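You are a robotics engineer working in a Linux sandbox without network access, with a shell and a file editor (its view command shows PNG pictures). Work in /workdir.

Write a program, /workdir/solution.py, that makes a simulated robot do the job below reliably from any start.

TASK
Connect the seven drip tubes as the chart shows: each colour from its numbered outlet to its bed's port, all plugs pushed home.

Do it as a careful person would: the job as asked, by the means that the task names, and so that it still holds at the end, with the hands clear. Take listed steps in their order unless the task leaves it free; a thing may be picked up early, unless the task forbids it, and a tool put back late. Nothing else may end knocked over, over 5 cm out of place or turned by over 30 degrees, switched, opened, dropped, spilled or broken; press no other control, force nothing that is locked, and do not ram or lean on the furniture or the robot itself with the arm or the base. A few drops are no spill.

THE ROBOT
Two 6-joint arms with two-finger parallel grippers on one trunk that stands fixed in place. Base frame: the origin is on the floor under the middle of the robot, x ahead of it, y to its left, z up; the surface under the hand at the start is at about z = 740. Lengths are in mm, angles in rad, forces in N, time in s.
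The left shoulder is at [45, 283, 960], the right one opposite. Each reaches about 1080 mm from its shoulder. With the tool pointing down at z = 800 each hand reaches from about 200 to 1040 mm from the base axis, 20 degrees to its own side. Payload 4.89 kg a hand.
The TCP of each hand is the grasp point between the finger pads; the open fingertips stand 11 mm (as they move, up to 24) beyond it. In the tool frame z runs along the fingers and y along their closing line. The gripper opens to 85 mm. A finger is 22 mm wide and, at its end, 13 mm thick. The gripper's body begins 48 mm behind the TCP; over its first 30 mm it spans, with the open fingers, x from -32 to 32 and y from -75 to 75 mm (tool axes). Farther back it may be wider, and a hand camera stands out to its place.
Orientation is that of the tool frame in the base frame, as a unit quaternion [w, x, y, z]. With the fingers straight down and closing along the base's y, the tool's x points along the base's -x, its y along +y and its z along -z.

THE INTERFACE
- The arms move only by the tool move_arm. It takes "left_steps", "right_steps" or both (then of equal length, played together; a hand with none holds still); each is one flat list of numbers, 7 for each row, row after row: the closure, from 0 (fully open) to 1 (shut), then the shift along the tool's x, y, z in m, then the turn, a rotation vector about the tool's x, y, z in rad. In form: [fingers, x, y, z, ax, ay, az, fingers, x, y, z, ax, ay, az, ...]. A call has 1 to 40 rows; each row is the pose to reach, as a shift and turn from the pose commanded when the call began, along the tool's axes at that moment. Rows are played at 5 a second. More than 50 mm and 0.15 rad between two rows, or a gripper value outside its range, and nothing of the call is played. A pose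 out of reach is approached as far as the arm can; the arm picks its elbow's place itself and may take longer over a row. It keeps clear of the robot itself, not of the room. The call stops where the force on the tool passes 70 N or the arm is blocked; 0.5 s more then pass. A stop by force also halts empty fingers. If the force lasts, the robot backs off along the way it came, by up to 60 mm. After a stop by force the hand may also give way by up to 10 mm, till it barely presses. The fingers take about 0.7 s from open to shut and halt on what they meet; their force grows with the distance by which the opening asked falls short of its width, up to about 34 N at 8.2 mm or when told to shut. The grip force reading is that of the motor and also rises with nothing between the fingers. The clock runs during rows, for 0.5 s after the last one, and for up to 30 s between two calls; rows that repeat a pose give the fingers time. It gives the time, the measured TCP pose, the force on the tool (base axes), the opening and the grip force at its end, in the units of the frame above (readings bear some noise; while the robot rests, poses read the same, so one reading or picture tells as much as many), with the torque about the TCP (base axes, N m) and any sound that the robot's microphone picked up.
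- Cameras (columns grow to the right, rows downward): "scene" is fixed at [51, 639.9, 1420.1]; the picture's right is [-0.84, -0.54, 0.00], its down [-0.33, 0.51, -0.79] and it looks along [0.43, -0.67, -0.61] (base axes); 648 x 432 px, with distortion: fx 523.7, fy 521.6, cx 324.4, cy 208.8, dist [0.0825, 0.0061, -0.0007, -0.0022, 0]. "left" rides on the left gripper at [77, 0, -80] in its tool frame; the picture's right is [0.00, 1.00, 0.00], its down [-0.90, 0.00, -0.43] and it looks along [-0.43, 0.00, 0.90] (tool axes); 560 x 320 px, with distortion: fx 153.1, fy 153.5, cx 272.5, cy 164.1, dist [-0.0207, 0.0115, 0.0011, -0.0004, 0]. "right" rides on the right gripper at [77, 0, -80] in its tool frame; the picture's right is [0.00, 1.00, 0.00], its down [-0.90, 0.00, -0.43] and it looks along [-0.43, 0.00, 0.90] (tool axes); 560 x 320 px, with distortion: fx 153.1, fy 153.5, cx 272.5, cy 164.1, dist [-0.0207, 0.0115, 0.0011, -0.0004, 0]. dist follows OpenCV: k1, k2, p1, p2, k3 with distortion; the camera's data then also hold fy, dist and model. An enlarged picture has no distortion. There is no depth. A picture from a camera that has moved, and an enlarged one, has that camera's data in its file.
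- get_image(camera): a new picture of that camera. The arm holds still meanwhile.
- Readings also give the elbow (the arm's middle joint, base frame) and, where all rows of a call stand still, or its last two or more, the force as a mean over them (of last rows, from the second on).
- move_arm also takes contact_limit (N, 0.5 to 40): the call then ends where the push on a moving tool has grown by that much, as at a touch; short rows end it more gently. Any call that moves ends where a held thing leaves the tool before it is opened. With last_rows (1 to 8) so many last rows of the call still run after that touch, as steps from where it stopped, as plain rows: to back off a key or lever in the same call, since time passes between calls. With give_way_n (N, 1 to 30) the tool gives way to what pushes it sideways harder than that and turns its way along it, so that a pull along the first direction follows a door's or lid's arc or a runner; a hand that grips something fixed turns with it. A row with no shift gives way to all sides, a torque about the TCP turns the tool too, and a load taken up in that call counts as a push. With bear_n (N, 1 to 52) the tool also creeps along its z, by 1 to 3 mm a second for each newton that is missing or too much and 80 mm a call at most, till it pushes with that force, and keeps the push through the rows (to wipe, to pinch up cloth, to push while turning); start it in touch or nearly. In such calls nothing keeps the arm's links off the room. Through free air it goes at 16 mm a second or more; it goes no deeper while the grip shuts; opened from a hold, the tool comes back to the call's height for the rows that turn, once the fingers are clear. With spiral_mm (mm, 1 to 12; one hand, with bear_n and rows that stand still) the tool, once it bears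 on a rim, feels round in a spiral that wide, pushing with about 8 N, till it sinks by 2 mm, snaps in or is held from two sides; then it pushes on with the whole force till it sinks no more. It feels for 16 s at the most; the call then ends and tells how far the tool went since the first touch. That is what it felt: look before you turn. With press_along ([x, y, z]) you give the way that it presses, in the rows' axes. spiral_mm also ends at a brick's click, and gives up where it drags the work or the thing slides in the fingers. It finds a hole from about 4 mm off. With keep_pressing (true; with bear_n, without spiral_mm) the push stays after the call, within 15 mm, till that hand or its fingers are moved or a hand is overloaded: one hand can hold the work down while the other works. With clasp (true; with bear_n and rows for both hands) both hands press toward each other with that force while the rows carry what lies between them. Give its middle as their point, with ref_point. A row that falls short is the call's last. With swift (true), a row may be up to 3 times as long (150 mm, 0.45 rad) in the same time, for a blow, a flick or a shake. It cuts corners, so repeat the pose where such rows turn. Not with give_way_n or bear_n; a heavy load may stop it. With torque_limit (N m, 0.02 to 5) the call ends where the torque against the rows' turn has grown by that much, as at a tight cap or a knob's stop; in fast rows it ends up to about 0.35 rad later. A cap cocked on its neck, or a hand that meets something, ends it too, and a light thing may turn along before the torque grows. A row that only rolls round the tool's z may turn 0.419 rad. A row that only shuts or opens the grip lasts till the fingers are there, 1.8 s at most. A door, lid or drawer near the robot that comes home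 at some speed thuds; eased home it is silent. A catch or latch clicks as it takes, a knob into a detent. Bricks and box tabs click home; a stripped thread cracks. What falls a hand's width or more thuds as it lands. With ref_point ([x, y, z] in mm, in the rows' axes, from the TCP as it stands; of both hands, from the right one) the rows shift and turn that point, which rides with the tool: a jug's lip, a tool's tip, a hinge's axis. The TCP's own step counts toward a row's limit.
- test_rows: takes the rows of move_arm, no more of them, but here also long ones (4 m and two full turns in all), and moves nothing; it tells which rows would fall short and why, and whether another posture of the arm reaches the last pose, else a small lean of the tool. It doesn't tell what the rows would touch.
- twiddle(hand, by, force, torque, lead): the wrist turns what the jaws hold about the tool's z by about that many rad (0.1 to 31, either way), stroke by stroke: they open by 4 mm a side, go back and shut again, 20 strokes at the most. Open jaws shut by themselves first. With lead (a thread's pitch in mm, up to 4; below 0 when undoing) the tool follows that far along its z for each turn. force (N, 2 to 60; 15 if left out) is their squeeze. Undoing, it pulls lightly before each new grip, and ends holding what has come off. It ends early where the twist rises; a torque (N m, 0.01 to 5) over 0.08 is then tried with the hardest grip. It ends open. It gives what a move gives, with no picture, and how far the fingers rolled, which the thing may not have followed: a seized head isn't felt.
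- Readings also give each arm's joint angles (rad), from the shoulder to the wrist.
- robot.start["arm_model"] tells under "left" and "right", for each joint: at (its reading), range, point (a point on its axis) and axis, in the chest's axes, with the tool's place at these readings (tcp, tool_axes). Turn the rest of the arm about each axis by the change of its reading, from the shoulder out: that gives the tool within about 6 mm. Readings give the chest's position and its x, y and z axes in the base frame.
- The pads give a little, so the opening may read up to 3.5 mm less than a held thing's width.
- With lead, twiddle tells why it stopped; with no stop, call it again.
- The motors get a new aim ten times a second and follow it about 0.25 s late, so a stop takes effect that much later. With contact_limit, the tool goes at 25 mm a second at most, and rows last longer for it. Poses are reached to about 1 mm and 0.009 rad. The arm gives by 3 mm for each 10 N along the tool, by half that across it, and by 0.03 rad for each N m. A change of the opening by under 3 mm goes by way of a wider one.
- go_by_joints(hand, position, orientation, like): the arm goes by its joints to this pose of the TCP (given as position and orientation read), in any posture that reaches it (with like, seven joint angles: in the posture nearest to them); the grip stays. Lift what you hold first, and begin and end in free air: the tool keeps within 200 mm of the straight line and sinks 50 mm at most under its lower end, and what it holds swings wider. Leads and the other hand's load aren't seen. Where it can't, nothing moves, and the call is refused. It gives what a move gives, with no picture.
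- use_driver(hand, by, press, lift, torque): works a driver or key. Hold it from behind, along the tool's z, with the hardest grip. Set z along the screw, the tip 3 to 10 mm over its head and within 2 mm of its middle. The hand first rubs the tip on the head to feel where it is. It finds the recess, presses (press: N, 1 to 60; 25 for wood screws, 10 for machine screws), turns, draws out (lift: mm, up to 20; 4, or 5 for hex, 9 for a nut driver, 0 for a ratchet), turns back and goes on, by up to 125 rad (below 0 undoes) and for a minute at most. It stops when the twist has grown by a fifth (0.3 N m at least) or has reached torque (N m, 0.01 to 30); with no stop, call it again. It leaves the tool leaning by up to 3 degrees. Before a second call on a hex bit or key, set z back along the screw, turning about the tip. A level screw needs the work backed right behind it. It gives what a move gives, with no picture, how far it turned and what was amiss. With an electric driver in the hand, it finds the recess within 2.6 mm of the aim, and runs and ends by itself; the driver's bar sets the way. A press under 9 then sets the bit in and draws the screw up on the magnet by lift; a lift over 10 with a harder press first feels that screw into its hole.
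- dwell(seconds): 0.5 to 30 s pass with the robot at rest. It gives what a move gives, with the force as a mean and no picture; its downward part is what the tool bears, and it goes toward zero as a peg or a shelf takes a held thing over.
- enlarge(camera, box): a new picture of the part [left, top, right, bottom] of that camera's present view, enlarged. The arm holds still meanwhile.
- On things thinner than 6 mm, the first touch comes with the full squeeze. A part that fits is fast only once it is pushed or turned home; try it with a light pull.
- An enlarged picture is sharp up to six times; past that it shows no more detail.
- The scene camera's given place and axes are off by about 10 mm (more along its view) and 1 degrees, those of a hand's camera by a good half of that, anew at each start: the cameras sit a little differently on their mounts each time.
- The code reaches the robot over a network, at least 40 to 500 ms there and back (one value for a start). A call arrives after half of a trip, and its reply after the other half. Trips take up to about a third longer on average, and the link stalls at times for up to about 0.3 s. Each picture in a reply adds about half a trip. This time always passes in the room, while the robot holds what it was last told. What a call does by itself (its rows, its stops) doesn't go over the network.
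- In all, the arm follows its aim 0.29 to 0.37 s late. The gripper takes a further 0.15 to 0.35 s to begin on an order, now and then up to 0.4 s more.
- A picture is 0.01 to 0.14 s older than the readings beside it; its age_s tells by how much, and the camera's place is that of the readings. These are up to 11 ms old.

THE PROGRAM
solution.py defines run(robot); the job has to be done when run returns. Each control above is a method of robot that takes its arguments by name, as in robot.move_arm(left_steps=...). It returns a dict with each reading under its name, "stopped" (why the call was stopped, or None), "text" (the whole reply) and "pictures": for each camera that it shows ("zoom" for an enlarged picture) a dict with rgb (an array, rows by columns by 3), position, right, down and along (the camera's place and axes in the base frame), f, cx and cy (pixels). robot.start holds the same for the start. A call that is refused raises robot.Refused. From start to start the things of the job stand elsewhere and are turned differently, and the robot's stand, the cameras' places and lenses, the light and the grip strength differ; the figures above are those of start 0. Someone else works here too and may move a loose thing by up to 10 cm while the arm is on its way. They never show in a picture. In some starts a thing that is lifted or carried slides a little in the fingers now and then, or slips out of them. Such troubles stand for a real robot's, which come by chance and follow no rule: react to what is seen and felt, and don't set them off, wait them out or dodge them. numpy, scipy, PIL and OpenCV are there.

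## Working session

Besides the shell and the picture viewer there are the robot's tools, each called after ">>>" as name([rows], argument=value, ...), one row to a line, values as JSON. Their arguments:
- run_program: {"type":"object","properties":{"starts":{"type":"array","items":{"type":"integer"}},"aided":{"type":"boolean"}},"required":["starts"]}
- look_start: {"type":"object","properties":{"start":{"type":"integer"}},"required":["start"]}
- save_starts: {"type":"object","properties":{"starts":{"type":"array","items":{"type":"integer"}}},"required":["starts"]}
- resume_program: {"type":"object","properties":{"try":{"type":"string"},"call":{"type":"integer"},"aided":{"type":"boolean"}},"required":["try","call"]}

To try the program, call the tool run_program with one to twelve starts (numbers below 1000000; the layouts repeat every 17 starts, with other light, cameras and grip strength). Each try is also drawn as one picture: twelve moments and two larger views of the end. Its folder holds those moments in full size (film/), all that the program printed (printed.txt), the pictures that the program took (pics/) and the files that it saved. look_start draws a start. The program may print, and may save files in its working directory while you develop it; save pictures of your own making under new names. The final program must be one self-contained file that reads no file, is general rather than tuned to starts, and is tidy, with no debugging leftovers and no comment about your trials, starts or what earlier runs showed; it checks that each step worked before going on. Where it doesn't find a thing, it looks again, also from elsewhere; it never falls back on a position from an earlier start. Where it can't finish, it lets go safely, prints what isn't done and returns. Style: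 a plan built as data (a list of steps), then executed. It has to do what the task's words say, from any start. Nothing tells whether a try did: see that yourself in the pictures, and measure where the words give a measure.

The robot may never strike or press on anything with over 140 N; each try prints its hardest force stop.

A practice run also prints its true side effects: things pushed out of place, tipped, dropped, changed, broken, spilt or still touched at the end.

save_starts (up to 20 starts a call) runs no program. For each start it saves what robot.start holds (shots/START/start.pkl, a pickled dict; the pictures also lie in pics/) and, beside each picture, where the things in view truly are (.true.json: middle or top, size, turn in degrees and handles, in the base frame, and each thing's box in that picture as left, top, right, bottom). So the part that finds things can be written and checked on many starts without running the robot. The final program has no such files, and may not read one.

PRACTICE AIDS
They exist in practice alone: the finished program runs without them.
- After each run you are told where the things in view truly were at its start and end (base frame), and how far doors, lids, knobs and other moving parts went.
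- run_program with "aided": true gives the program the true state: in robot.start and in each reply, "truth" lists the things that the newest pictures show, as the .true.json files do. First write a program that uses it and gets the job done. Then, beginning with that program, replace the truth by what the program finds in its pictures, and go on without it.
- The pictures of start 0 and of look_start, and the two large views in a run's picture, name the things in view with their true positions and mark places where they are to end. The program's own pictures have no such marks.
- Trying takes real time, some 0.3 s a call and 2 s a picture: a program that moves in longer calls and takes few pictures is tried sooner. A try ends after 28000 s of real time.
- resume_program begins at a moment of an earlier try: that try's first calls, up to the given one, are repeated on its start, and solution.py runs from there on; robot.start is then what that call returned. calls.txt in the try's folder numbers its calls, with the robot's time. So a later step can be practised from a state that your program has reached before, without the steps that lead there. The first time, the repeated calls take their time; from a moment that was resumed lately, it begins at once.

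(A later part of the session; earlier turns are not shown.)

```bash
cd /workdir && cat src/a_core.py src/b_manifold.py
```

```text
"""Connect the seven drip tubes to the manifold as the chart shows.

The hand cameras find the manifold, which also calibrates them, and map the tubes on the bench. For each tube, one
hand pinches it and lets it dangle, and then each hand takes one of its plugs out of the air. Each hand's camera
measures how the other hand holds its plug, and the plugs are pushed into their ports till they snap home.
After a setback the plan is built anew from what is plugged in and what the hands hold.

Lengths are in mm. The manifold's frame has x into the ports, y to the left along them, and z up.
"""
import itertools
from dataclasses import dataclass

import cv2
import numpy as np
from scipy.optimize import least_squares
from scipy.spatial.distance import cdist
from scipy.spatial.transform import Rotation

# ---------------------------------------------------------------- the job
# The chart: tube colour -> (outlet, bed).
CHART = {
    "red": ("1", "ROSES"), "blue": ("2", "FERNS"), "yellow": ("3", "HEDGE"),
    "green": ("4", "HERBS"), "orange": ("5", "LAWN"), "purple": ("6", "TREE"),
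    "white": ("7", "POTS"),
}
# The manifold: each port's place along it (mm to the left of outlet 4).
PORTS = {
    "FERNS": 305, "ROSES": 265, "HEDGE": 225, "HERBS": 185,
    "1": 120, "2": 80, "3": 40, "4": 0, "5": -40, "6": -80, "7": -120,
    "LAWN": -185, "POTS": -225, "TREE": -265,
}
PORT_HEIGHT = 50.0          # bore axes above the bench
BENCH_DEPTH = 340.0         # from the ports to the bench's near edge
BENCH_Z = 740.0             # about, in the base frame
BORE_R, RING_R = 4.7, 10.0
TUBE_R, TUBE_LENGTH = 3.0, 330.0
PLUG_R, PIN_R, PIN_LENGTH = 7.5, 3.15, 14.0

# ---------------------------------------------------------------- the robot
HANDS = ("left", "right")
SIDE = {"left": 1, "right": -1}
OTHER = {"left": "right", "right": "left"}
FINGERTIP = 24.0            # tips of nearly shut fingers beyond the TCP
FINGER_WIDTH = 22.0
LENS_F, LENS_CENTRE, LENS_SIZE = 153.3, np.array([272.5, 164.1]), np.array([560, 320])
X, Y, Z = np.eye(3)


class Trouble(Exception):
    """A step did not work out."""


def unit(v):
    return v / np.linalg.norm(v, axis=-1, keepdims=True)


def turn(axis, degrees):
    return Rotation.from_rotvec(np.radians(degrees) * np.asarray(axis, float)).as_matrix()


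def rotvec(R):
    return Rotation.from_matrix(R).as_rotvec()


def spin(v):
    return Rotation.from_rotvec(v).as_matrix()


def frame(x, z):
    """The rotation with this x axis and its z axis as near to z as can be."""
    y = unit(np.cross(z, x))
    return np.column_stack([unit(x), y, np.cross(unit(x), y)])


def tool(yaw=0.0, pitch=0.0, roll=0.0):
    """Fingers down and closing along y, then pitched forward, rolled and yawed (degrees)."""
    return turn(Z, yaw) @ turn(X, roll) @ turn(Y, 180 - pitch)


def closure(opening):
    return float(np.interp(-opening, [-85, -51.4, -34.3, -25.3, -12.8, 0], [0, .4, .6, .7, .84, 1]))


@dataclass
class Pose:
    p: np.ndarray
    R: np.ndarray

    def __matmul__(self, other):
        return Pose(self.p + self.R @ other.p, self.R @ other.R)

    def inv(self):
        return Pose(-self.R.T @ self.p, self.R.T)

    def at(self, points):
        return np.asarray(points, float) @ self.R.T + self.p

    def local(self, points):
        return (np.asarray(points, float) - self.p) @ self.R

    def shifted(self, d):
        return Pose(self.p + d, self.R)

    def toward(self, other, t):
        return Pose(self.p + t * (other.p - self.p), self.R @ spin(t * rotvec(self.R.T @ other.R)))


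CAMERA = Pose(np.array([77.0, 0, -80]), turn(Y, -25.5) @ turn(Z, 90))


def balanced(rgb):
    """The picture as floats, with the cast of its greys taken out."""
    image = rgb.astype(np.float32) + 2
    pixels = image[::4, ::4].reshape(-1, 3)
    pixels = pixels[(pixels.min(1) > 40) & (pixels.max(1) < 250) & (pixels.max(1) < 1.45 * pixels.min(1))]
    if len(pixels) > 100:
        image /= np.median(pixels / pixels.mean(1, keepdims=True), axis=0)
    return image


def lookup(image, pixels):
    """The image's values at these (column, row) places."""
    flat = pixels.reshape(-1, 2).astype(np.float32)
    rows = np.concatenate([flat, np.zeros((1024 - len(flat) % 1024, 2), np.float32)]).reshape(-1, 1024, 2)
    out = cv2.remap(image, rows, None, cv2.INTER_LINEAR, borderMode=cv2.BORDER_REPLICATE)
    return out.reshape(-1, *image.shape[2:])[:len(flat)].reshape(pixels.shape[:-1] + image.shape[2:])


class View:
    """An enlarged picture of a hand camera, with the camera's place."""

    def __init__(self, hand, picture, mount):
        self.hand, self.rgb, self.f = hand, picture["rgb"], picture["f"]
        self.image = balanced(self.rgb)
        self.centre = np.array([picture["cx"], picture["cy"]])
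        axes = np.column_stack([picture[k] for k in ("right", "down", "along")])
        self.nominal = Pose(np.array(picture["position"], float), Rotation.from_matrix(axes).as_matrix())
        self.set_mount(mount)

    def set_mount(self, mount):
        self.camera = self.nominal @ Pose(mount[:3], spin(mount[3:]))

    def project(self, points):
        q = self.camera.local(points)
        return q[..., :2] / np.maximum(q[..., 2:], 1e-3) * self.f + self.centre

    def sees(self, points, margin=1):
        u = self.project(points)
        return ((u >= margin) & (u <= np.array(self.rgb.shape[1::-1]) - 1 - margin)).all(-1)

    def sample(self, image, points):
        """The image's values where these points of the room appear."""
        return lookup(image, self.project(points))


class Arms:
    """Moves in the base frame, readings and pictures."""

    def __init__(self, robot):
        self.robot = robot
        self.grip = {h: closure(robot.start[h + "_opening"]) for h in HANDS}
        self.mount = {h: np.zeros(6) for h in HANDS}    # how each camera truly sits, from its given place
        self.given = {h: [] for h in HANDS}             # its given place in the tool's frame, picture by picture
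        self.pose, self.heard = {}, ""
        self.read(robot.start)

    def read(self, reply):
        self.reply = reply
        self.heard += "".join(line for line in reply["text"].splitlines() if "heard" in line)
        for h in HANDS:
            self.pose[h] = self.reading(h)

    def reading(self, hand):
        R = Rotation.from_quat(np.roll(self.reply[hand + "_orientation"], -1)).as_matrix()
        return Pose(np.array(self.reply[hand + "_position"], float), R)

    def opening(self, hand):
        return self.reply[hand + "_opening"]

    def rows(self, hand, origin, poses):
        steps = [origin.inv() @ pose for pose in poses]
        return [float(v) for s in steps for v in (self.grip[hand], *(s.p / 1000), *rotvec(s.R))]

    def path(self, ways, step, eased):
        """Rows through each hand's way points, the hands keeping pace with each other."""
        out = {h: [] for h in ways}
        here = {h: self.pose[h] for h in ways}
        for goals in zip(*ways.values()):
            legs = [here[h].inv() @ goal for h, goal in zip(ways, goals)]
            n = max(max(np.linalg.norm(leg.p) / step, np.linalg.norm(rotvec(leg.R)) / min(.14, step / 200))
                    for leg in legs)
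            shares = np.linspace(0, 1, int(n * (1.6 if eased else 1)) + 2)[1:]
            for h, goal in zip(ways, goals):
                out[h] += [here[h].toward(goal, np.sin(t * np.pi / 2) ** 2 if eased else t) for t in shares]
                here[h] = goal
        return out

    def move(self, ways, step=45.0, settle=0, eased=False, **options):
        """Move along {hand: pose or list of poses}; returns why it stopped early, or None."""
        ways = {h: w if isinstance(w, list) else [w] for h, w in ways.items()}
        path = {h: rows + rows[-1:] * settle for h, rows in self.path(ways, step, eased).items()}
        origin = dict(self.pose)
        for i in range(0, len(path[next(iter(path))]), 40):
            steps = {h + "_steps": self.rows(h, origin[h], path[h][i:i + 40]) for h in path}
            self.read(self.robot.move_arm(**steps, **options))
            if self.reply["stopped"]:
                return self.reply["stopped"]
            origin = {h: path[h][i:i + 40][-1] for h in path}
        return None

    def can_reach(self, goals):
        steps = {h + "_steps": self.rows(h, self.pose[h], [goal]) for h, goal in goals.items()}
        return "fall short" not in self.robot.test_rows(**steps)["text"]

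    def fingers(self, hand, opening):
        self.grip[hand] = closure(opening)
        self.move({hand: self.pose[hand]}, settle=1)

    def wait(self, seconds):
        self.read(self.robot.dwell(seconds=seconds))

    def look(self, hand, point, zoom):
        """An enlarged picture round this point of the room; it also gives the tool's pose more exactly."""
        q = (self.pose[hand] @ CAMERA).local(point)
        half = LENS_SIZE / 2 / zoom
        middle = np.clip(q[:2] / max(q[2], 1) * LENS_F + LENS_CENTRE, half, LENS_SIZE - half)
        box = [int(round(v)) for v in (*(middle - half), *(middle + half))]
        view = View(hand, self.robot.enlarge(camera=hand, box=box)["pictures"]["zoom"], self.mount[hand])
        self.given[hand].append(self.reading(hand).local(view.nominal.p))
        self.pose[hand] = view.nominal @ Pose(np.median(self.given[hand], axis=0), CAMERA.R).inv()
        return view


# ---------------------------------------------------------------- seeing the manifold
def yellowness(image):
    r, g, b = np.moveaxis(image, -1, 0)
    return (np.minimum(r, 1.25 * g) + g) / 2 - b


def port_places():
    return np.array([[0, y, 0] for y in PORTS.values()], float)


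def disc(radius, size, pitch):
    r = np.hypot(*(np.indices((2 * size + 1,) * 2) - size)) * pitch
    return np.clip((radius - r) / pitch + .5, 0, 1).astype(np.float32)


def ring_kernel(pitch, surround):
    """Weights that compare a port's brass ring with its bore, and with the block round it."""
    size = int((17 if surround else 8) / pitch)
    bore = disc(BORE_R, size, pitch)
    ring = disc(RING_R - 1 if surround else BORE_R + 2, size, pitch) - bore
    rest = bore + disc(17, size, pitch) - disc(13, size, pitch) if surround else bore - disc(BORE_R - 2, size, pitch)
    return ring / ring.sum() - rest / rest.sum()


def face_grid(manifold, ys, zs):
    y, z = np.meshgrid(ys, zs)
    return manifold.at(np.stack([np.zeros_like(y), y, z], -1))


def find_manifold(views):
    """Sweep the row of ports through the room; returns its pose and how many ports it explains."""
    pitch, kernel = 2.5, ring_kernel(2.5, True)
    ys, zs = np.arange(-600, 650, pitch), np.arange(-30, 31, pitch)
    brass = [np.clip(yellowness(v.image) / (v.image.mean(2) + 30), 0, .6) for v in views]
    offsets = np.round(port_places()[:, 1] / pitch).astype(int)
    best = (0.0, None)
    for x, yaw in itertools.product(np.arange(400, 1000, 10.0), np.arange(-9, 10, 3.0)):
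        plane = Pose(np.array([x, 0, BENCH_Z + PORT_HEIGHT]), turn(Z, yaw))
        grid = face_grid(plane, ys, zs)
        rings = 0
        for view, image in zip(views, brass):
            response = cv2.filter2D(view.sample(image, grid) * view.sees(grid).astype(np.float32), -1, kernel)
            rings = rings + np.clip(cv2.dilate(response, np.ones((3, 3))) / .2, 0, 1)
        score = sum(np.roll(rings, -k, axis=1) for k in offsets)
        i, j = np.unravel_index(score.argmax(), score.shape)
        if score[i, j] > best[0]:
            best = (score[i, j], Pose(grid[i, j], plane.R))
    return best[1], best[0]


def find_bore(view, manifold, y, reach):
    """The pixel of the bore that is expected within reach (mm) of this place on the manifold, or None."""
    pitch = .25
    span = np.arange(-reach - 8, reach + 8 + pitch / 2, pitch)
    grid = face_grid(manifold, y + span, span)
    if not view.sees(manifold.at([[0, y + a, b] for a in (-9, 9) for b in (-9, 9)])).all():
        return None
    patch = view.sample(view.image, grid)
    brass, kernel = yellowness(patch), ring_kernel(pitch, False)
    response = cv2.matchTemplate(brass, kernel, cv2.TM_CCORR)
    i, j = np.unravel_index(response.argmax(), response.shape)
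    if not (0 < i < len(response) - 1 and 0 < j < len(response) - 1):
        return None
    shift = [(a - c) / (2 * (a - 2 * b + c)) for a, b, c in (response[i, j - 1:j + 2], response[i - 1:i + 2, j])]
    centre = np.array([0, y - reach + (j + shift[0]) * pitch, -reach + (i + shift[1]) * pitch])
    angle = np.linspace(0, 2 * np.pi, 16, endpoint=False)
    circle = np.stack([0 * angle, np.cos(angle), np.sin(angle)], -1)
    inner, outer = yellowness(view.sample(view.image, manifold.at(centre + np.array([3.5 * circle, 6.2 * circle]))))
    step = outer - inner
    if np.median(step) < 12 or step.min() < .35 * np.median(step):
        return None
    return view.project(manifold.at(centre))


def calibrate(views, guess):
    """Fit the manifold's pose and both camera mounts to the bores seen.

    Returns the pose, the mounts, and for each hand the number of pictures that agree with them.
    """
    spread = np.array([4, 4, 4, .01, .01, .01])

    def unpack(v):
        mounts = {h: v[4 + 6 * i:10 + 6 * i] * spread for i, h in enumerate(HANDS)}
        for view in views:
            view.set_mount(mounts[view.hand])
        return Pose(guess.p + v[:3], turn(Z, v[3]) @ guess.R), mounts

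    def misses(v):
        pose = unpack(v)[0]
        return [view.project(pose.at(np.outer(list(bores), Y))) - list(bores.values()) for view, bores in seen]

    def residuals(v):
        """A shift common to one picture's bores counts once: it comes from that picture's pose reading."""
        return np.concatenate([v[4:]] + [np.r_[m.mean(0) / .4, (m - m.mean(0)).ravel() / .2] for m in misses(v)])

    v = np.zeros(16)
    for reach, scale in ((16, 10.0), (6, 3.0), (2, 1.5)):
        pose = unpack(v)[0]
        seen = [(view, {y: find_bore(view, pose, y, reach) for y in PORTS.values()}) for view in views]
        seen = [(view, {y: b for y, b in bores.items() if b is not None}) for view, bores in seen]
        seen = [(view, bores) for view, bores in seen if len(bores) >= 2]
        v = least_squares(residuals, v, loss="soft_l1", f_scale=scale).x
    agree = [view.hand for (view, _), m in zip(seen, misses(v)) if np.median(np.linalg.norm(m, axis=1)) < 1]
    return *unpack(v), {h: agree.count(h) for h in HANDS}
```

```bash
cd /workdir && cat src/c_bench.py src/d_plug.py
```

```text
# ---------------------------------------------------------------- seeing the tubes on the bench
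# colour: its hue, the spread of that, and its least saturation
HUES = {"red": (358, 11, .33), "orange": (25, 8, .33), "yellow": (52, 8, .33), "green": (128, 25, .25),
        "blue": (220, 12, .37), "purple": (275, 20, .25), "brass": (38, 6, .3), "pin": (38, 12, .24)}


def ramp(x, low, high):
    return np.clip((x - low) / (high - low), 0, 1)


def likeness(view, colour):
    """For each pixel, from 0 to 1: how much it looks like this colour."""
    hue, saturation, value = cv2.split(cv2.cvtColor(view.image, cv2.COLOR_RGB2HSV))
    hue -= 6 * ramp(np.float32(view.rgb[..., 0]), 242, 253)     # overexposed red drifts towards yellow
    if colour == "white":
        return ramp(saturation, .3, .18) * ramp(value, 50, 80)
    middle, width, least = HUES[colour]
    off = np.abs((hue - middle + 180) % 360 - 180)
    return ramp(off, width + 4, width) * ramp(saturation, least - .06, least + .06) * ramp(value, 15, 30)


def across(d):
    return np.stack([-d[..., 1], d[..., 0]], -1)


def heading(angle):
    return np.stack([np.cos(angle), np.sin(angle)], -1)


def peaks(points, scores, apart, most):
    """The indices of the best points that lie at least this far apart."""
    order, chosen = np.argsort(-scores)[:20000], []
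    while len(order) and len(chosen) < most:
        chosen.append(order[0])
        order = order[np.linalg.norm(points[order] - points[order[0]], axis=1) > apart]
    return chosen


def fenced(points, colours):
    """From 0 to 1: how far these points lie under or inside the loops of these tubes, once they are connected."""
    inside = np.zeros(len(points))
    for colour in colours:
        a, b = (PORTS[port] for port in CHART[colour])
        radius = np.hypot(points[:, 0] / 185, (points[:, 1] - (a + b) / 2) / (abs(a - b) / 2 + 45))
        inside = np.maximum(inside, ramp(radius, 1.05, .85))
    return inside


class BenchMap:
    """The bench from above, one cell to the mm, in the manifold's x and y."""
    CORNER, SHAPE, STEP = np.array([-380, -400]), (400, 860), 5.0

    def __init__(self, views, manifold):
        x, y = np.indices(self.SHAPE) + self.CORNER[:, None, None]
        cells = manifold.at(np.stack([x, y, 0 * x + TUBE_R + 1 - PORT_HEIGHT], -1))
        self.maps, total = dict.fromkeys([*CHART, "brass", "thing"], 0.0), 1e-9
        for view in views:
            u = view.project(cells)
            weight = ramp(np.minimum(u, np.array(view.rgb.shape[1::-1]) - 1 - u).min(-1), 0, 300) ** 8
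            weight = (weight * 1e12).astype(np.float32)
            for name, layer in self.layers(view).items():
                self.maps[name] = self.maps[name] + weight * view.sample(layer, cells)
            total = total + weight
        self.maps = {name: np.float32(layer / total) for name, layer in self.maps.items()}
        self.maps["white"][(x < -BENCH_DEPTH) | (x > -15)] = 0          # the paving and the labels are white too
        self.manifold = manifold

    @staticmethod
    def layers(view):
        layers = {colour: likeness(view, colour) for colour in [*CHART, "brass"]}
        grey = view.image.mean(2)
        levels = np.clip(grey, 0, 255).astype(np.uint8)
        around = cv2.medianBlur(levels, 41) + 1.0
        sunlit = np.percentile(grey, 75)
        lit = np.maximum(cv2.dilate(cv2.medianBlur(levels, 61), np.ones((61, 61))), .97 * sunlit)
        unlike_bench = np.maximum(ramp(grey / lit, .86, .76), ramp(grey / lit, 1.01, 1.07))
        layers["white"] = (layers["white"] * ramp(grey / around, 1.03, 1.13) * unlike_bench).astype(np.float32)
        vivid = ramp(1 - view.image.min(2) / view.image.max(2), .35, .5)
        white = layers["white"] * ramp(grey / around, 1.08, 1.18)
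        layers["thing"] = np.max([vivid, white, ramp(grey / sunlit, .2, .12)], axis=0).astype(np.float32)
        return layers

    def value(self, name, points):
        return lookup(self.maps[name], (points - self.CORNER)[..., ::-1])

    def mean(self, name, points, directions, along, aside):
        """The layer's mean over a pattern of offsets, laid at each point in its direction."""
        sideways = across(directions)
        places = np.array([points + a * directions + b * sideways for a in along for b in aside])
        return self.value(name, places).mean(0)

    def plugness(self, colour, rears, directions):
        """How much it looks as if a plug began at these points and pointed this way."""
        body = self.mean(colour, rears, directions, (7, 13, 19, 25), (-5, 0, 5))
        beside = self.mean(colour, rears, directions, (-6, 8, 22, 36), (-11, 11))
        neck = self.mean(colour, rears, directions, (-9, -5, 34, 39), (-6, 6))
        pin = self.mean("brass", rears, directions, (32, 35, 38), (-1, 1))
        tail = self.mean(colour, rears, directions, (-8, -14, -20), (-1, 1))
        ahead = self.mean(colour, rears, directions, (47, 53), (-1, 1))
        return (body - beside - neck) * (.5 + .2 * pin + .3 * (tail - ahead))

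    def tubeness(self, colour, points, directions):
        core = self.mean(colour, points, directions, (-1, 1), (-1.5, 0, 1.5))
        return core - .7 * self.mean(colour, points, directions, (0,), (-5.5, 5.5))

    def starts(self, colour, measure, width):
        """The likeliest places, at least this wide, to follow a tube from: points, headings and scores."""
        solid = cv2.blur(self.maps[colour], (width, width))[::2, ::2]
        middles = np.argwhere(solid > .7) * 2.0 + self.CORNER
        middles = middles[::len(middles) // 1500 + 1]
        angles = np.tile(np.radians(np.arange(0, 360, 10.0)), len(middles))
        rears = np.repeat(middles, 36, axis=0) - 16 * heading(angles)
        scores = measure(colour, rears, heading(angles))
        best = peaks(rears + 16 * heading(angles), scores, 14, 5)
        return [(rears[k], angles[k], scores[k]) for k in best if scores[k] > .2]

    def follow(self, colour, rear, angle):
        """Follow a tube for half its length, keeping the best ways at each step: score and line."""
        bends = np.radians(np.arange(-20, 21, 4.0))
        lines, angles, scores = rear[None, None], np.array([angle + np.pi]), np.zeros(1)
        for _ in range(int(TUBE_LENGTH / 2 / self.STEP)):
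            parent = np.repeat(np.arange(len(scores)), len(bends))
            bend = np.tile(bends, len(scores))
            angles = angles[parent] + bend
            tips = lines[parent, -1] + self.STEP * heading(angles)
            scores = scores[parent] + self.tubeness(colour, tips, heading(angles)) - 4 * bend ** 2
            order = np.argsort(-scores)
            states = np.round(np.c_[tips / 1.5, angles / .1])[order] @ [1e6, 1e3, 1]
            kept = order[np.sort(np.unique(states, return_index=True)[1])[:100]]
            lines = np.concatenate([lines[parent[kept]], tips[kept, None]], 1)
            retraced = (np.linalg.norm(lines[:, :-8] - lines[:, -1:], axis=2) < 4).any(1)
            angles, scores = angles[kept], scores[kept] - retraced
        return scores.max() / lines.shape[1], lines[scores.argmax()]

    def legs(self, colour):
        """The middle lines of this tube's two halves, each from its plug on; with both plugs hidden, any stretch."""
        for measure, width, least, most in ((self.plugness, 9, .85, 2), (self.tubeness, 3, 1.4, 1)):
            starts = self.starts(colour, measure, width)
            traced = [(*self.follow(colour, rear, angle), start) for rear, angle, start in starts]
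            traced.sort(key=lambda leg: -leg[0] - leg[2])
            lines = [line for score, line, start in traced if score > .35 and score + start > least]
            if lines:
                distinct = [line for line in lines if np.median(cdist(line, lines[0]).min(1)) > 5]
                return [lines[0], *distinct][:most]
        return []

    def covered(self, colour, legs, colours):
        """About how many mm of this tube and its plugs lie under the other tubes of these colours."""
        lines = [np.vstack([line[0] + 25 * unit(line[0] - line[1]), line]) for line in legs]
        points = np.vstack([np.linspace(a, b, int(np.linalg.norm(b - a) + .5), endpoint=False)
                            for line in lines for a, b in zip(line, line[1:])])
        others = np.max([self.value(other, points) for other in colours], axis=0)
        return np.sum(others - self.value(colour, points) > .6) + 6 * (2 - len(legs))

    def crowding(self, points, directions):
        """From 0 to 1: how much lies where fingers astride these points would come down."""
        return np.max([self.mean("thing", points, directions, (a - 2, a, a + 2), (side * (b - 1), side * (b + 1)))
                       for a in range(-11, 12, 4) for b in range(8, 24, 3) for side in (-1, 1)], axis=0)

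    def pinches(self, colour, legs, best_reach, shunned):
        """The places to pinch this tube: their points, the directions for the hand to face, and their costs."""
        points = np.vstack([line[4:-2] for line in legs])
        directions = unit(np.vstack([line[2:-4] - line[6:] for line in legs]))
        reach = np.concatenate([np.arange(4, len(line) - 2) * self.STEP for line in legs])
        backward = directions[:, 0] < -.5               # the hand faces the nearer plug where its wrist allows
        directions[backward] *= -1
        seen = self.mean(colour, points, directions, range(-12, 13, 3), (0,))
        doubled = self.mean(colour, points, directions, (-12, 0, 12), np.r_[-28:-5:2, 6:29:2])
        x, y = points.T
        ahead, aside, _ = self.manifold.at(np.c_[points, 0 * x]).T
        costs = (np.abs(reach - best_reach) / 50 + 4 * self.crowding(points, directions) + 6 * (1 - seen)
                 + 20 * ramp(x, -90, -45) + 20 * ramp(-x, BENCH_DEPTH - 20, BENCH_DEPTH + 10)
                 + 20 * ramp(y, 325, 395) + 20 * ramp(-y, 265, 335)             # other things stand on either side
                 + 4 * ramp(ahead - .6 * np.maximum(np.abs(aside), 200), 170, 20)       # cramped by the robot's body
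                 + 28 * doubled + 2 * backward)
        for place in shunned:
            costs += 3 * ramp(np.linalg.norm(points - place, axis=1), 25, 10)
        return points, directions, costs

    def recentre(self, colour, point, direction):
        """The point and direction of this colour's tube close to the expected ones."""
        along, aside, swing = np.mgrid[-8:9:4, -14:14.1:.5, -24:25:4].reshape(3, -1)
        points = point + np.outer(along, direction) + np.outer(aside, across(direction))
        directions = heading(np.arctan2(direction[1], direction[0]) + np.radians(swing))
        seen = np.mean([self.tubeness(colour, points + a * directions, directions) for a in range(-12, 13, 4)], axis=0)
        centred = self.mean(colour, points, directions, range(-12, 13, 4), (-2.5, 2.5))
        away = (aside / 40) ** 2 + (along / 50) ** 2
        k = np.argmax(seen + .3 * centred - .3 * self.crowding(points, directions) - away)
        if seen[k] < .4:
            raise Trouble(f"the {colour} tube is no longer where it was seen")
        return points[k], directions[k]


# ---------------------------------------------------------------- seeing a plug
def downward_directions(n):
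    """Evenly spread directions within 60 degrees of straight down."""
    z, angle = (np.arange(n) + .5) / 2 / n - 1, np.arange(n) * np.pi * (3 - 5 ** .5)
    return np.c_[np.sqrt(1 - z * z)[:, None] * heading(angle), z]


class PlugFit:
    """Fits a plug's outline to pictures. A plug is given by its shoulder, where the pin begins, and its axis."""
    # points of the outline: place along the axis, radius, angle from the side round the forward rim
    OUTLINE = np.array([(x, PLUG_R, 0) for x in (-21, -16, -12, -8, -5, -2)]
                       + [(-.3, PLUG_R - .5, .6), (-.3, PLUG_R - .5, .95), (-34, TUBE_R, 0), (-39, TUBE_R, 0)]
                       + [(x, PIN_R, 0) for x in (2, 4.5, 7, 9.5, 12)]
                       + [(PIN_LENGTH - .2, PIN_R - .4, angle) for angle in (.8, 1.3)])
    ON_PIN = OUTLINE[:, 0] > 0

    def __init__(self, views, colour):
        self.views, self.layers = views, []
        self.random = np.random.default_rng(0)
        for view in views:
            logs = np.log(cv2.GaussianBlur(view.image, (0, 0), .7) + 15)
            shades = logs - .6 * logs.mean(2, keepdims=True)
            self.layers.append(np.dstack([shades, likeness(view, colour), likeness(view, "pin")]).astype(np.float32))

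    def outline(self, view, shoulders, axes, margin):
        """The outline's points for this view, widened by the margin: [plug, side, point, xyz]."""
        x, radius, angle = self.OUTLINE.T
        sight = unit(shoulders - view.camera.p)
        aside = unit(np.cross(axes, sight))
        slant = (axes * sight).sum(-1, keepdims=True)
        hidden = np.clip(PLUG_R * slant / np.sqrt(1.001 - slant ** 2), 0, PIN_LENGTH - 1)
        x = np.where(self.ON_PIN, hidden + x * (1 - hidden / PIN_LENGTH), x)
        forward = (radius * np.abs(slant) + margin) * np.sin(angle)
        middle = (shoulders[:, None] + x[..., None] * axes[:, None]
                  + forward[..., None] * np.cross(sight, aside)[:, None])
        width = ((radius + margin) * np.cos(angle))[:, None] * aside[:, None]
        return np.stack([middle + width, middle - width], 1)

    def matches(self, shoulders, axes, margin):
        """From 0 to 1, how well each outline point lies on an edge of the right colour: [view, plug, point]."""
        out = []
        for view, layers in zip(self.views, self.layers):
            inner, outer = (view.sample(layers, self.outline(view, shoulders, axes, m)) for m in (-margin, margin))
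            contrast = np.linalg.norm(inner[..., :3] - outer[..., :3], axis=-1)
            brass = inner[..., 4].max(1, keepdims=True)         # one side of the pin may bear a highlight
            colour = np.where(self.ON_PIN, brass, inner[..., 3])
            out.append((colour * contrast / (contrast + .2)).mean(1) * view.sees(shoulders)[:, None])
        return np.array(out)

    def parts(self, shoulders, axes, margin):
        """How well the body and the pin match: [part, view, plug]."""
        matches = self.matches(shoulders, axes, margin)
        return np.array([matches[..., ~self.ON_PIN].mean(2), matches[..., self.ON_PIN].mean(2)])

    def refine(self, shoulder, axis, prior=lambda shoulders, axes: 0, reach=3.0):
        """The best fit near this one, and its score."""
        mean, spread = np.r_[shoulder, 20 * axis], np.eye(6) * reach ** 2
        pixel = max(view.camera.local(shoulder)[2] / view.f for view in self.views)
        for margin in np.geomspace(2, 1.3 * pixel, 16):
            tried = self.random.multivariate_normal(mean, spread + np.eye(6) * (.12 * margin) ** 2, 500)
            shoulders, axes = tried[:, :3], unit(tried[:, 3:])
            scores = self.matches(shoulders, axes, margin).mean((0, 2)) + prior(shoulders, axes)
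            best = np.c_[shoulders, 20 * axes][np.argsort(-scores)[:40]]
            mean, spread = best.mean(0), 1.3 * np.cov(best.T)
        shoulder, axis = mean[:3], unit(mean[3:])
        return shoulder, axis, self.matches(shoulder[None], axis[None], 1).mean()

    def search(self, points):
        """The likeliest plugs with their pin at one of these points, each with its poorest match in any view."""
        pinness = 1
        for view, layers in zip(self.views, self.layers):
            scale = view.f / view.camera.local(points.mean(0))[2]
            body, pin, broad = (cv2.GaussianBlur(layers[..., k], (0, 0), mm * scale)
                                for k, mm in ((3, 3), (4, 1.5), (4, 8)))
            beside = cv2.dilate(body, np.ones((int(30 * scale),) * 2))
            pinness = pinness * view.sample(np.maximum(pin - .7 * broad, 0) * beside, points) * view.sees(points)
        pins = points[peaks(points, pinness, 3.5, 200)]
        axes = np.tile(downward_directions(100), (len(pins), 1))
        shoulders = np.repeat(pins, 100, axis=0) - 8 * axes
        scores = self.parts(shoulders, axes, 2.2).prod((0, 1))
        found = [self.refine(shoulders[k], axes[k]) for k in peaks(shoulders - 20 * axes, scores, 8, 8)]
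        found = [(shoulder, axis, self.parts(shoulder[None], axis[None], 1).min()) for shoulder, axis, _ in found]
        return sorted(found, key=lambda plug: -plug[2])

    def held(self, fingers, expected):
        """The pose of the plug that lies between these fingers about as expected, and how well its pin fits."""
        def between_pads(shoulders, axes):
            return -.1 * (fingers.local(shoulders)[:, 1] ** 2 + (20 * axes @ fingers.R[:, 1]) ** 2)

        x, z, pitch = np.mgrid[-12:12.1:1.5, -12:12.1:1.5, -30:31:6].reshape(3, -1)
        shoulders = expected.at(np.c_[x, 0 * x, z])
        axes = np.insert(heading(np.radians(pitch)), 1, 0, axis=1) @ expected.R.T
        scores = self.matches(shoulders, axes, 1.2).mean((0, 2))
        fits = [self.refine(shoulders[k], axes[k], between_pads, 1.0) for k in peaks(shoulders, scores, 2, 3)]
        shoulder, axis, _ = max(fits, key=lambda fit: fit[2])
        axis = unit(axis - (axis @ fingers.R[:, 1]) * fingers.R[:, 1])
        pin = self.parts(shoulder[None], axis[None], .6)[1].min()
        return Pose(fingers.at(fingers.local(shoulder) * [1, 0, 1]), frame(axis, -fingers.R[:, 2])), pin
```

```bash
cd /workdir && cat src/e_job.py
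```

```text
# ---------------------------------------------------------------- doing the job
def holding(pitch):
    """The tool's pose in the frame of a plug that it holds, leaning forward by this much."""
    R = tool(0, pitch)
    return Pose(-18 * X - 15 * R[:, 2], R)


def bearing(azimuth, elevation):
    return turn(Z, azimuth) @ turn(Y, -elevation) @ X


def camera_at(point, R):
    """The tool pose with this orientation that puts the hand's camera at this point."""
    return Pose(point, R @ CAMERA.R) @ CAMERA.inv()


def aimed(point, azimuth, dip, twist, distance):
    """The tool pose from which the hand's camera looks straight at this point."""
    R = tool(azimuth, 64.5 - dip) @ CAMERA.R @ turn(Z, twist)
    return Pose(point - distance * R[:, 2], R) @ CAMERA.inv()


def hand_for(colour, port):
    """Each hand serves the tube's end on its own side."""
    return "left" if PORTS[port] == max(PORTS[p] for p in CHART[colour]) else "right"


class Job:
    HOLD = holding(22)
    REACHES = (100, 150, 60, 125)           # how far from a plug to pinch a tube
    PATIENCE = 9                            # setbacks after which a tube is left alone

    def __init__(self, robot):
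        self.arms = Arms(robot)
        self.manifold = None
        self.colour = None                  # the tube being worked on
        self.seated = set()                 # ports with their plug home
        self.setbacks = dict.fromkeys(CHART, 0)
        self.shunned = []                   # places where a pinch has failed

    # ------------------------------------------------------------ state and places
    def holds(self, hand):
        """What the hand holds, going by its opening: "tube", "plug" or None."""
        width = self.arms.opening(hand) if self.arms.grip[hand] == 1 else 0
        return "tube" if 3.5 < width < 7.5 else "plug" if 12.5 < width < 17 else None

    def hand_with(self, thing):
        hands = [h for h in HANDS if self.holds(h) == thing]
        if not hands:
            raise Trouble(f"the {self.colour} {thing} is no longer in the hand")
        return hands[0]

    def ends_seated(self, colour):
        return len(self.seated.intersection(CHART[colour]))

    def open_tubes(self):
        return [colour for colour in CHART if self.ends_seated(colour) < 2 and self.setbacks[colour] < self.PATIENCE]

    def varied(self, colour, choices):
        """Another of the choices after each setback with this tube."""
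        return choices[self.setbacks[colour] % len(choices)]

    def place(self, x, y, height, R):
        """A pose given in the manifold's x and y, and by its height above the bench."""
        return self.manifold @ Pose(np.array([x, y, height - PORT_HEIGHT], float), R)

    def port(self, name, hand):
        """The pose of a plug that is home in this port, rolled so that the hand leans outward."""
        return self.place(0, PORTS[name], PORT_HEIGHT, turn(X, -12 * SIDE[hand]))

    @property
    def middle(self):
        """The y on the manifold where the hands meet."""
        return np.clip(-self.manifold.p[1], -100, 150)

    def height(self, hand):
        return self.manifold.local(self.arms.pose[hand].p)[2] + PORT_HEIGHT

    def rest(self, hand):
        return self.place(-170, self.middle + 330 * SIDE[hand], 360, tool())

    def go(self, ways, **options):
        stopped = self.arms.move(ways, **options)
        if stopped:
            raise Trouble(stopped)
        for hand, way in ways.items():
            miss = self.arms.pose[hand].inv() @ (way[-1] if isinstance(way, list) else way)
            if np.linalg.norm(miss.p) > 15 or np.linalg.norm(rotvec(miss.R)) > .1:
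                raise Trouble(f"the {hand} hand fell short of its goal")

    def stow(self, hand):
        """Take a hand to its resting place: up from the bench, or out from under the other hand, first."""
        pose, way = self.arms.pose[hand], []
        if self.height(hand) < 130:
            way = [pose.shifted((140 - self.height(hand)) * Z)]
        elif pose.R[2, 2] > -.6:
            short = 170 - (self.manifold.local(pose.p)[1] - self.middle) * SIDE[hand]
            way = [pose.shifted(self.manifold.R @ Y * max(short, 0) * SIDE[hand])]
        self.go({hand: way + [self.rest(hand)]})

    # ------------------------------------------------------------ steps
    def locate_manifold(self):
        arms = self.arms
        arms.grip = dict.fromkeys(HANDS, closure(16))
        for back, apart in ((340, 170), (300, 230), (420, 200)):
            self.go({h: Pose(np.array([back, apart * SIDE[h], BENCH_Z + 290]), tool(0, 35)) for h in HANDS}, settle=1)
            views = [arms.look(h, [back + 300, 130 * SIDE[h], BENCH_Z + PORT_HEIGHT], 2.5) for h in HANDS]
            guess, score = find_manifold(views)
            if score < 9:
                continue
            aim, views = {"left": guess.at(190 * Y), "right": guess.at(-150 * Y)}, []
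            for way in ((0, 25, 0, 240), (-35, 30, -25, 220), (-25, 35, 25, 220), (0, 35, 35, 210),
                        (0, 55, 0, 220), (0, 35, -35, 210), (25, 35, -25, 220), (35, 30, 25, 220)):
                self.go({h: aimed(aim[h], *way) for h in HANDS}, settle=3)
                views += [arms.look(h, aim[h], 2.6) for h in HANDS]
            manifold, mounts, agreeing = calibrate(views, guess)
            if min(agreeing.values()) >= 5:
                self.manifold, arms.mount = manifold, mounts
                return
        raise Trouble("the manifold was not found")

    def survey(self, shift):
        """Map the bench from above; the shift changes the point of view and the shadows."""
        over = {"left": 235 + shift, "right": -145 + shift}
        self.arms.grip = dict.fromkeys(HANDS, closure(16))
        eyes = {h: self.place(-215, over[h], 450, tool(0, -10)) for h in HANDS}
        self.go({h: camera_at(eyes[h].p, eyes[h].R) for h in HANDS}, settle=2)
        views = [self.arms.look(h, self.manifold.at([x, over[h], -PORT_HEIGHT]), 3.3)
                 for h in HANDS for x in (-90, -320)]
        return BenchMap(views, self.manifold)

    def choose_pinch(self):
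        """The loose tube that lies most free and whose loop will least shut in the others, and where to pinch it."""
        loose = [colour for colour in self.open_tubes() if not self.ends_seated(colour)]
        loops = [colour for colour in CHART if self.ends_seated(colour)]

        def drawback(colour):
            shut_in = sum(fenced(np.vstack(legs[other]), [colour]).mean() for other in places if other != colour)
            return (places[colour][2].min() / 2 + min(bench.covered(colour, legs[colour], loose), 18) / 3 + 4 * shut_in
                    + 2 * self.setbacks[colour] - max(line[0, 0] for line in legs[colour]) / 150)

        for shift in np.roll([0, 90, -90], -len(self.shunned)):
            bench = self.survey(shift)
            legs = {colour: bench.legs(colour) for colour in loose}
            places = {colour: bench.pinches(colour, legs[colour], self.varied(colour, self.REACHES), self.shunned)
                      for colour in loose if legs[colour]}
            choices = [colour for colour in places if places[colour][2].min() < 15]
            if choices:
                colour = min(choices, key=drawback)
                points, directions, costs = places[colour]
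                k = np.argmin(costs + 9 * fenced(points, loops) + 99 * (costs > 15))
                return colour, points[k], directions[k]
        raise Trouble("no loose tube was found")

    def pick_up_tube(self):
        arms = self.arms
        self.colour = None
        self.colour, point, direction = self.choose_pinch()
        hand = "left" if point[1] > self.middle else "right"
        out_of_the_way = {OTHER[hand]: self.rest(OTHER[hand])}

        def above(gap):
            """The fingers astride the tube and leaning along it, this far short of the bench."""
            R = tool(np.degrees(np.arctan2(direction[1], direction[0])), lean)
            down = self.place(*point, FINGER_WIDTH / 2 * abs(np.sin(np.radians(lean))), R)
            return down.shifted(-(FINGERTIP + gap) * down.R[:, 2])

        self.shunned.append(point)
        for lean in (0, -10, 10, -20, 20, -30):         # close to the robot, the wrist has to keep off its body
            if arms.can_reach({hand: above(-5).shifted(-15 * X), **out_of_the_way}):
                break
        else:
            raise Trouble(f"the {self.colour} tube is out of reach there")
        self.go({hand: above(75), **out_of_the_way}, settle=2)
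        close_up = BenchMap([arms.look(hand, above(-FINGERTIP).at(15 * X), 2.2)], self.manifold)
        point, direction = close_up.recentre(self.colour, point, direction)
        self.go({hand: above(60)}, settle=1)
        if not arms.move({hand: above(12)}, step=5, contact_limit=5):
            if not arms.move({hand: above(4)}, step=2, contact_limit=3):
                arms.move({hand: above(-1)}, step=.7, contact_limit=3)
            arms.move({hand: arms.pose[hand].shifted(.5 * Z)})          # so that the tips do not scrape the bench
            arms.fingers(hand, 0)
        if self.holds(hand) != "tube":
            raise Trouble(f"the fingers missed the {self.colour} tube")
        x = point[0] if point[0] > -170 else np.clip(point[0], -250, -200)      # within a loop: straight up
        if arms.move({hand: [above(80), self.place(x, point[1], 300, above(0).R)]}, step=5, contact_limit=8):
            if self.holds(hand):
                arms.move({hand: above(30)}, step=5, contact_limit=8)
                arms.fingers(hand, 20)
            raise Trouble(f"the {self.colour} tube did not come up")
        self.shunned.clear()

    def put_down(self, hand):
        """Lay what the hand holds behind the loops, drawing it sideways so that it lies flat, and let go."""
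        self.stow(OTHER[hand])
        first, last = (self.place(-240, self.middle / 2 + aside * SIDE[hand], height, tool())
                       for aside, height in ((-70, 290), (170, 50)))
        self.go({hand: first}, step=20)
        self.arms.move({hand: last}, step=5, contact_limit=8)
        self.arms.fingers(hand, 30)

    def grasp_for(self, hand, shoulder, axis):
        """The pose to grasp a dangling plug from the side, or None if the bench or the other hand is in the way."""
        grasp = Pose(shoulder, frame(axis, self.manifold.R @ bearing(70 * SIDE[hand], 0))) @ self.HOLD
        lowest = min(self.manifold.local(grasp.at([[0, 0, 0], [0, 0, -400]]))[:, 2]) + PORT_HEIGHT
        gap = self.arms.pose[OTHER[hand]].p - shoulder
        return grasp if lowest > 145 and grasp.R[2, 2] < .3 and gap[2] > 70 and np.linalg.norm(gap) > 135 else None

    def find_dangling(self, hand):
        """Look from three sides for a plug that hangs under the other hand; returns the pose to grasp it.

        A faint plug counts once it has been found in the same place from two sets of viewpoints.
        """
        side, earlier = SIDE[hand], []
        for height, distance, dip in ((235, 240, 22), (270, 270, 14), (250, 290, 30), (205, 260, 20)):
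            if not self.holds(OTHER[hand]):
                raise Trouble(f"the {self.colour} tube has slipped out")
            target, views = self.place(-195, self.middle, height, np.eye(3)), []
            for azimuth, rise, yaw in ((112, 0, 85), (90, 12, 78), (68, 0, 68)):
                eye = target.at(distance * bearing(side * azimuth, dip + rise))
                self.go({hand: camera_at(eye, target.R @ tool(side * yaw, -72))}, settle=2)
                views.append(self.arms.look(hand, target.p, 2.5))
            box = target.at(np.mgrid[-126:121:3, -165:100:3, -95:96:3].reshape(3, -1).T * [1, side, 1])
            plugs = [plug for plug in PlugFit(views, self.colour).search(box) if plug[2] > .22]
            choices = []
            for shoulder, axis, score in plugs:
                grasp = self.grasp_for(hand, shoulder, axis)
                again = any(np.linalg.norm(shoulder - s) < 3.5 and axis @ a > .97 for s, a, _ in earlier)
                if grasp and (score > .38 or again):
                    choices.append((target.local(shoulder) @ [1, -side / 2, 1] - 300 * score, grasp))
            if choices:
                return min(choices, key=lambda choice: choice[0])[1]
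            earlier += plugs
        if not earlier and self.holds(OTHER[hand]) == "tube":           # it is caught up in itself
            self.put_down(OTHER[hand])
        raise Trouble(f"no {self.colour} plug was seen dangling")

    def side_by_side(self, height=260):
        """Bring the hands, a plug in each, next to each other; the lower one first comes out from under the other."""
        lower = min(HANDS, key=self.height)
        pose = self.arms.pose[lower]
        short = 120 - (pose.p - self.arms.pose[OTHER[lower]].p)[1] * SIDE[lower]
        if short > 0:
            self.go({lower: pose.shifted(self.manifold.R @ Y * short * SIDE[lower])}, step=30)
        self.go({h: self.place(-180, self.middle + 100 * SIDE[h], height, tool(0, 22)) for h in HANDS})

    def take_plug(self):
        """One hand lets the tube dangle; the other takes the plug that hangs lowest."""
        arms = self.arms
        pinched = "tube" in map(self.holds, HANDS)
        giver = self.hand_with("tube" if pinched else "plug")
        taker = OTHER[giver]
        side = SIDE[taker]
        swing = self.varied(self.colour, (0, -45, 45))
        if pinched:
            shown = self.place(-215, self.middle, 440, tool((swing - 20) * side))
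        else:
            shown = self.place(-180, self.middle - 70 * side, 450, tool((swing - 35) * side, 22))
        arms.grip[taker] = closure(40)
        self.stow(taker)
        self.go({giver: shown}, step=30, eased=True)
        arms.wait(10 if pinched else 2)                 # the swinging dies down
        grasp = self.find_dangling(taker)
        self.go({taker: grasp.shifted(-60 * grasp.R[:, 2])})
        self.go({taker: grasp}, step=12, settle=1)
        arms.fingers(taker, 0)
        if self.holds(taker) != "plug":
            arms.fingers(taker, 40)
            self.go({taker: grasp.shifted(-80 * grasp.R[:, 2])})
            raise Trouble(f"the fingers missed the {self.colour} plug")
        if pinched:
            arms.fingers(giver, 30)
            self.go({giver: shown.shifted(40 * Z)})
        else:
            self.side_by_side()

    def inspect(self, hand, port):
        """Bring the plug before its port; the other hand's camera tells the tool's pose in the plug's frame."""
        arms, other = self.arms, OTHER[hand]
        plug = self.place(-75, PORTS[port], 115, turn(Z, -20 * SIDE[hand]))
        least, best = .48, None
        for back, height in ((-62, 150), (-55, 175), (-75, 115)):
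            beside = self.place(back, PORTS[port] - 200 * SIDE[hand], height, turn(Z, 20 * SIDE[hand]))
            self.go({hand: plug @ self.HOLD, other: beside @ self.HOLD}, step=35, settle=3)
            if self.holds(hand) != "plug":
                raise Trouble(f"the {self.colour} plug has slipped out")
            view = arms.look(other, plug.p, 6)
            arms.look(hand, plug.p, 6)
            fingers = arms.pose[hand]
            seen, score = PlugFit([view], self.colour).held(fingers, fingers @ self.HOLD.inv())
            hold = seen.inv() @ fingers
            if score > least and 5 < np.degrees(np.arcsin(hold.R[0, 2])) < 40 and hold.at([-11, 0, FINGERTIP])[0] < 5:
                least, best = score, hold
            if least > .62:
                break
        if best:
            return best
        if self.holds(other):                           # let it dangle from the other hand, or lay it on the bench
            self.side_by_side(430)
        else:
            down = [self.place(-185, PORTS[port], height, plug.R) @ self.HOLD for height in (115, 35)]
            arms.move({hand: down}, step=5, contact_limit=8)
        arms.fingers(hand, 30)
        raise Trouble(f"the {self.colour} plug lies badly in the fingers")

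    def plug_in(self, end):
        arms = self.arms
        port = CHART[self.colour][end == "bed"]
        hand = hand_for(self.colour, port)
        socket = self.port(port, hand)

        def at(depth, up=0.0, aside=0.0):
            """The tool's pose with the pin's tip this deep in the port."""
            return socket.shifted(self.manifold.R @ [depth - PIN_LENGTH, aside, up]) @ hold

        def depth():
            return socket.local((arms.pose[hand] @ hold.inv()).p)[0] + PIN_LENGTH

        for nudge in ((0, 0), (0, 0), (1, 0), (-1, 0), (0, 1), (0, -1)):
            hold = self.inspect(hand, port)
            self.go({hand: [at(-14, 65), at(-12)]}, step=15)
            self.go({hand: at(-6)}, step=4, settle=2)
            arms.look(hand, socket.p, 6)
            arms.heard = ""
            arms.move({hand: [at(-3, *nudge), at(5, *nudge)]}, step=.8, contact_limit=9)
            if depth() > 1.2:
                arms.move({hand: at(PIN_LENGTH + 4, *nudge)}, step=1.5, contact_limit=20)
            if depth() > 6 and self.holds(hand) == "plug":
                break
            self.go({hand: [at(-14), at(-14, 65)]}, step=15)
        else:
            raise Trouble(f"the {self.colour} plug does not find port {port}")
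        for _ in range(2):
            arms.look(hand, socket.p, 6)
            if "snap" in arms.heard and depth() > PIN_LENGTH - 1.5:
                break
            stuck = min(depth(), PIN_LENGTH)            # the fingers may touch the port: grip farther back
            arms.fingers(hand, 22)
            hold = self.HOLD.shifted(-4 * X)
            self.go({hand: at(stuck)}, step=3)
            arms.fingers(hand, 0)
            arms.move({hand: at(PIN_LENGTH + 6)}, step=1.5, contact_limit=22)
        if "snap" not in arms.heard:
            self.go({hand: [at(-14), at(-14, 65)]}, step=5)
            raise Trouble(f"the {self.colour} plug did not snap into port {port}")
        self.seated.add(port)
        arms.fingers(hand, 24)
        self.go({hand: [at(PIN_LENGTH - 3, 25), at(-30, 65)]}, step=15)

    def unplug(self, colour):
        """Pull out a tube's one seated plug, so that its loose end can be let dangle again."""
        self.colour = colour
        port, = self.seated.intersection(CHART[colour])
        hand = hand_for(colour, port)
        grasp = self.port(port, hand) @ self.HOLD.shifted(-X)
        above = grasp.shifted(self.manifold.R @ [-5, 0, 65])
        self.arms.grip[hand] = closure(26)
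        self.park()
        self.go({hand: above})
        self.go({hand: grasp.shifted(20 * Z)}, step=10)
        self.arms.move({hand: grasp}, step=3, contact_limit=8)
        self.arms.fingers(hand, 0)
        if self.holds(hand) == "plug":
            self.go({hand: grasp.shifted(self.manifold.R @ [-30, 0, 0])}, step=3)
            if self.holds(hand) != "plug":
                raise Trouble(f"the {colour} plug did not come out of port {port}")
        self.seated.remove(port)
        self.hand_with("plug")
        clear = [above.shifted(-25 * X), self.place(-180, PORTS[port], 330, tool(0, 22))]
        if self.arms.move({hand: clear}, step=5, contact_limit=8):
            self.arms.fingers(hand, 24)
            raise Trouble(f"the {colour} tube did not come free")

    def check_plugs(self):
        """See that each port taken for done bears a plug of its colour, which hides both its pin and the ring."""
        patches = np.array([[[x, y, z] for x in xs for y in (-2, 0, 2)]
                            for xs, z in (((-4, -3, -2), PLUG_R), ((-20, -14, -8), PLUG_R), ((-.5, 0, .5), -7))])
        unseen = {port: colour for colour, ports in CHART.items() for port in ports if port in self.seated}
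        aims = {"left": self.manifold.at(170 * Y), "right": self.manifold.at(-130 * Y)}
        self.colour, self.arms.grip = None, dict.fromkeys(HANDS, closure(16))
        for azimuth, dip in ((0, 52), (-12, 45), (12, 60)):
            if unseen:
                self.go({h: aimed(aims[h], azimuth, dip, 0, 300) for h in HANDS}, settle=2)
                for view in [self.arms.look(h, aims[h], 2.8) for h in HANDS]:
                    for port, colour in list(unseen.items()):
                        spots = self.manifold.at(patches + PORTS[port] * Y)
                        if view.sees(spots).all() and view.sample(likeness(view, colour), spots).mean(1).min() > .45:
                            del unseen[port]
        if unseen:
            self.seated -= set(unseen)
            self.colour = next(iter(unseen.values()))
            raise Trouble("no plug is seen home in port " + ", ".join(unseen))

    def park(self):
        for hand in sorted(HANDS, key=self.height):
            self.stow(hand)

    # ------------------------------------------------------------ after a setback
    def note_setback(self):
        for colour in [self.colour] if self.colour else self.open_tubes():
            self.setbacks[colour] += 1 if self.colour else 3

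    def recover(self):
        """Let go of what is of no use in the hands, and bring them to where the plan can go on from."""
        arms = self.arms
        giving_up = self.colour not in self.open_tubes()
        afresh = giving_up or self.setbacks[self.colour] % 3 == 0
        plugged = self.colour and self.ends_seated(self.colour)
        for hand in sorted(HANDS, key=self.height):
            if self.holds(hand) == "plug" and self.height(hand) < 100:          # out of the port, and over the loops
                back = arms.pose[hand].shifted(self.manifold.R @ [-25, 0, 0])
                arms.move({hand: [back, back.shifted(65 * Z)]}, step=15)
        gripping = all(arms.grip[h] == 1 and arms.opening(h) > 3.5 for h in HANDS)
        if gripping and any(self.holds(h) != "plug" for h in HANDS):
            self.side_by_side(430)                      # an end that is let go shall hang free
        for hand in sorted(HANDS, key=self.height):
            held, partner = self.holds(hand), self.holds(OTHER[hand])
            if held and afresh and not plugged and not partner:
                self.put_down(hand)
            elif giving_up or not held or (held == "tube" and (plugged or partner)):
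                arms.fingers(hand, max(24, arms.opening(hand)))
                self.stow(hand)
        if all(map(self.holds, HANDS)):
            self.side_by_side()


# ---------------------------------------------------------------- the plan
TUBE_STEPS = [("pick_up_tube",), ("take_plug",), ("take_plug",), ("plug_in", "bed"), ("plug_in", "outlet")]
MOST_SETBACKS = 40


def build_plan(job):
    """The steps that remain, given what is plugged in and what the hands hold."""
    plan = []
    held = [job.holds(hand) for hand in HANDS]
    for colour in sorted(job.open_tubes(), key=lambda colour: (colour != job.colour, not job.ends_seated(colour))):
        if colour == job.colour and any(held):
            plan += TUBE_STEPS[1 + held.count("plug") + 2 * job.ends_seated(colour):]
        elif job.ends_seated(colour):
            plan += [("unplug", colour), *TUBE_STEPS[2:]]
        else:
            plan += TUBE_STEPS
    return plan + [("check_plugs",), ("park",)]


def execute(job, plan):
    """Carry out the steps in turn; returns whether all of them worked."""
    for name, *arguments in plan:
        try:
            getattr(job, name)(*arguments)
        except (Trouble, job.arms.robot.Refused) as error:
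            print(f"{name}: {error}")
            return False
    return True


def run(robot):
    job = Job(robot)
    if execute(job, [("locate_manifold",)]):
        for _ in range(MOST_SETBACKS):
            if execute(job, build_plan(job)):
                break
            job.note_setback()
            execute(job, [("recover",)])
        else:
            job.colour = None
            execute(job, [("recover",)])
    for colour, (outlet, bed) in CHART.items():
        if job.ends_seated(colour) < 2:
            print(f"Not done: the {colour} tube from outlet {outlet} to {bed}.")
```

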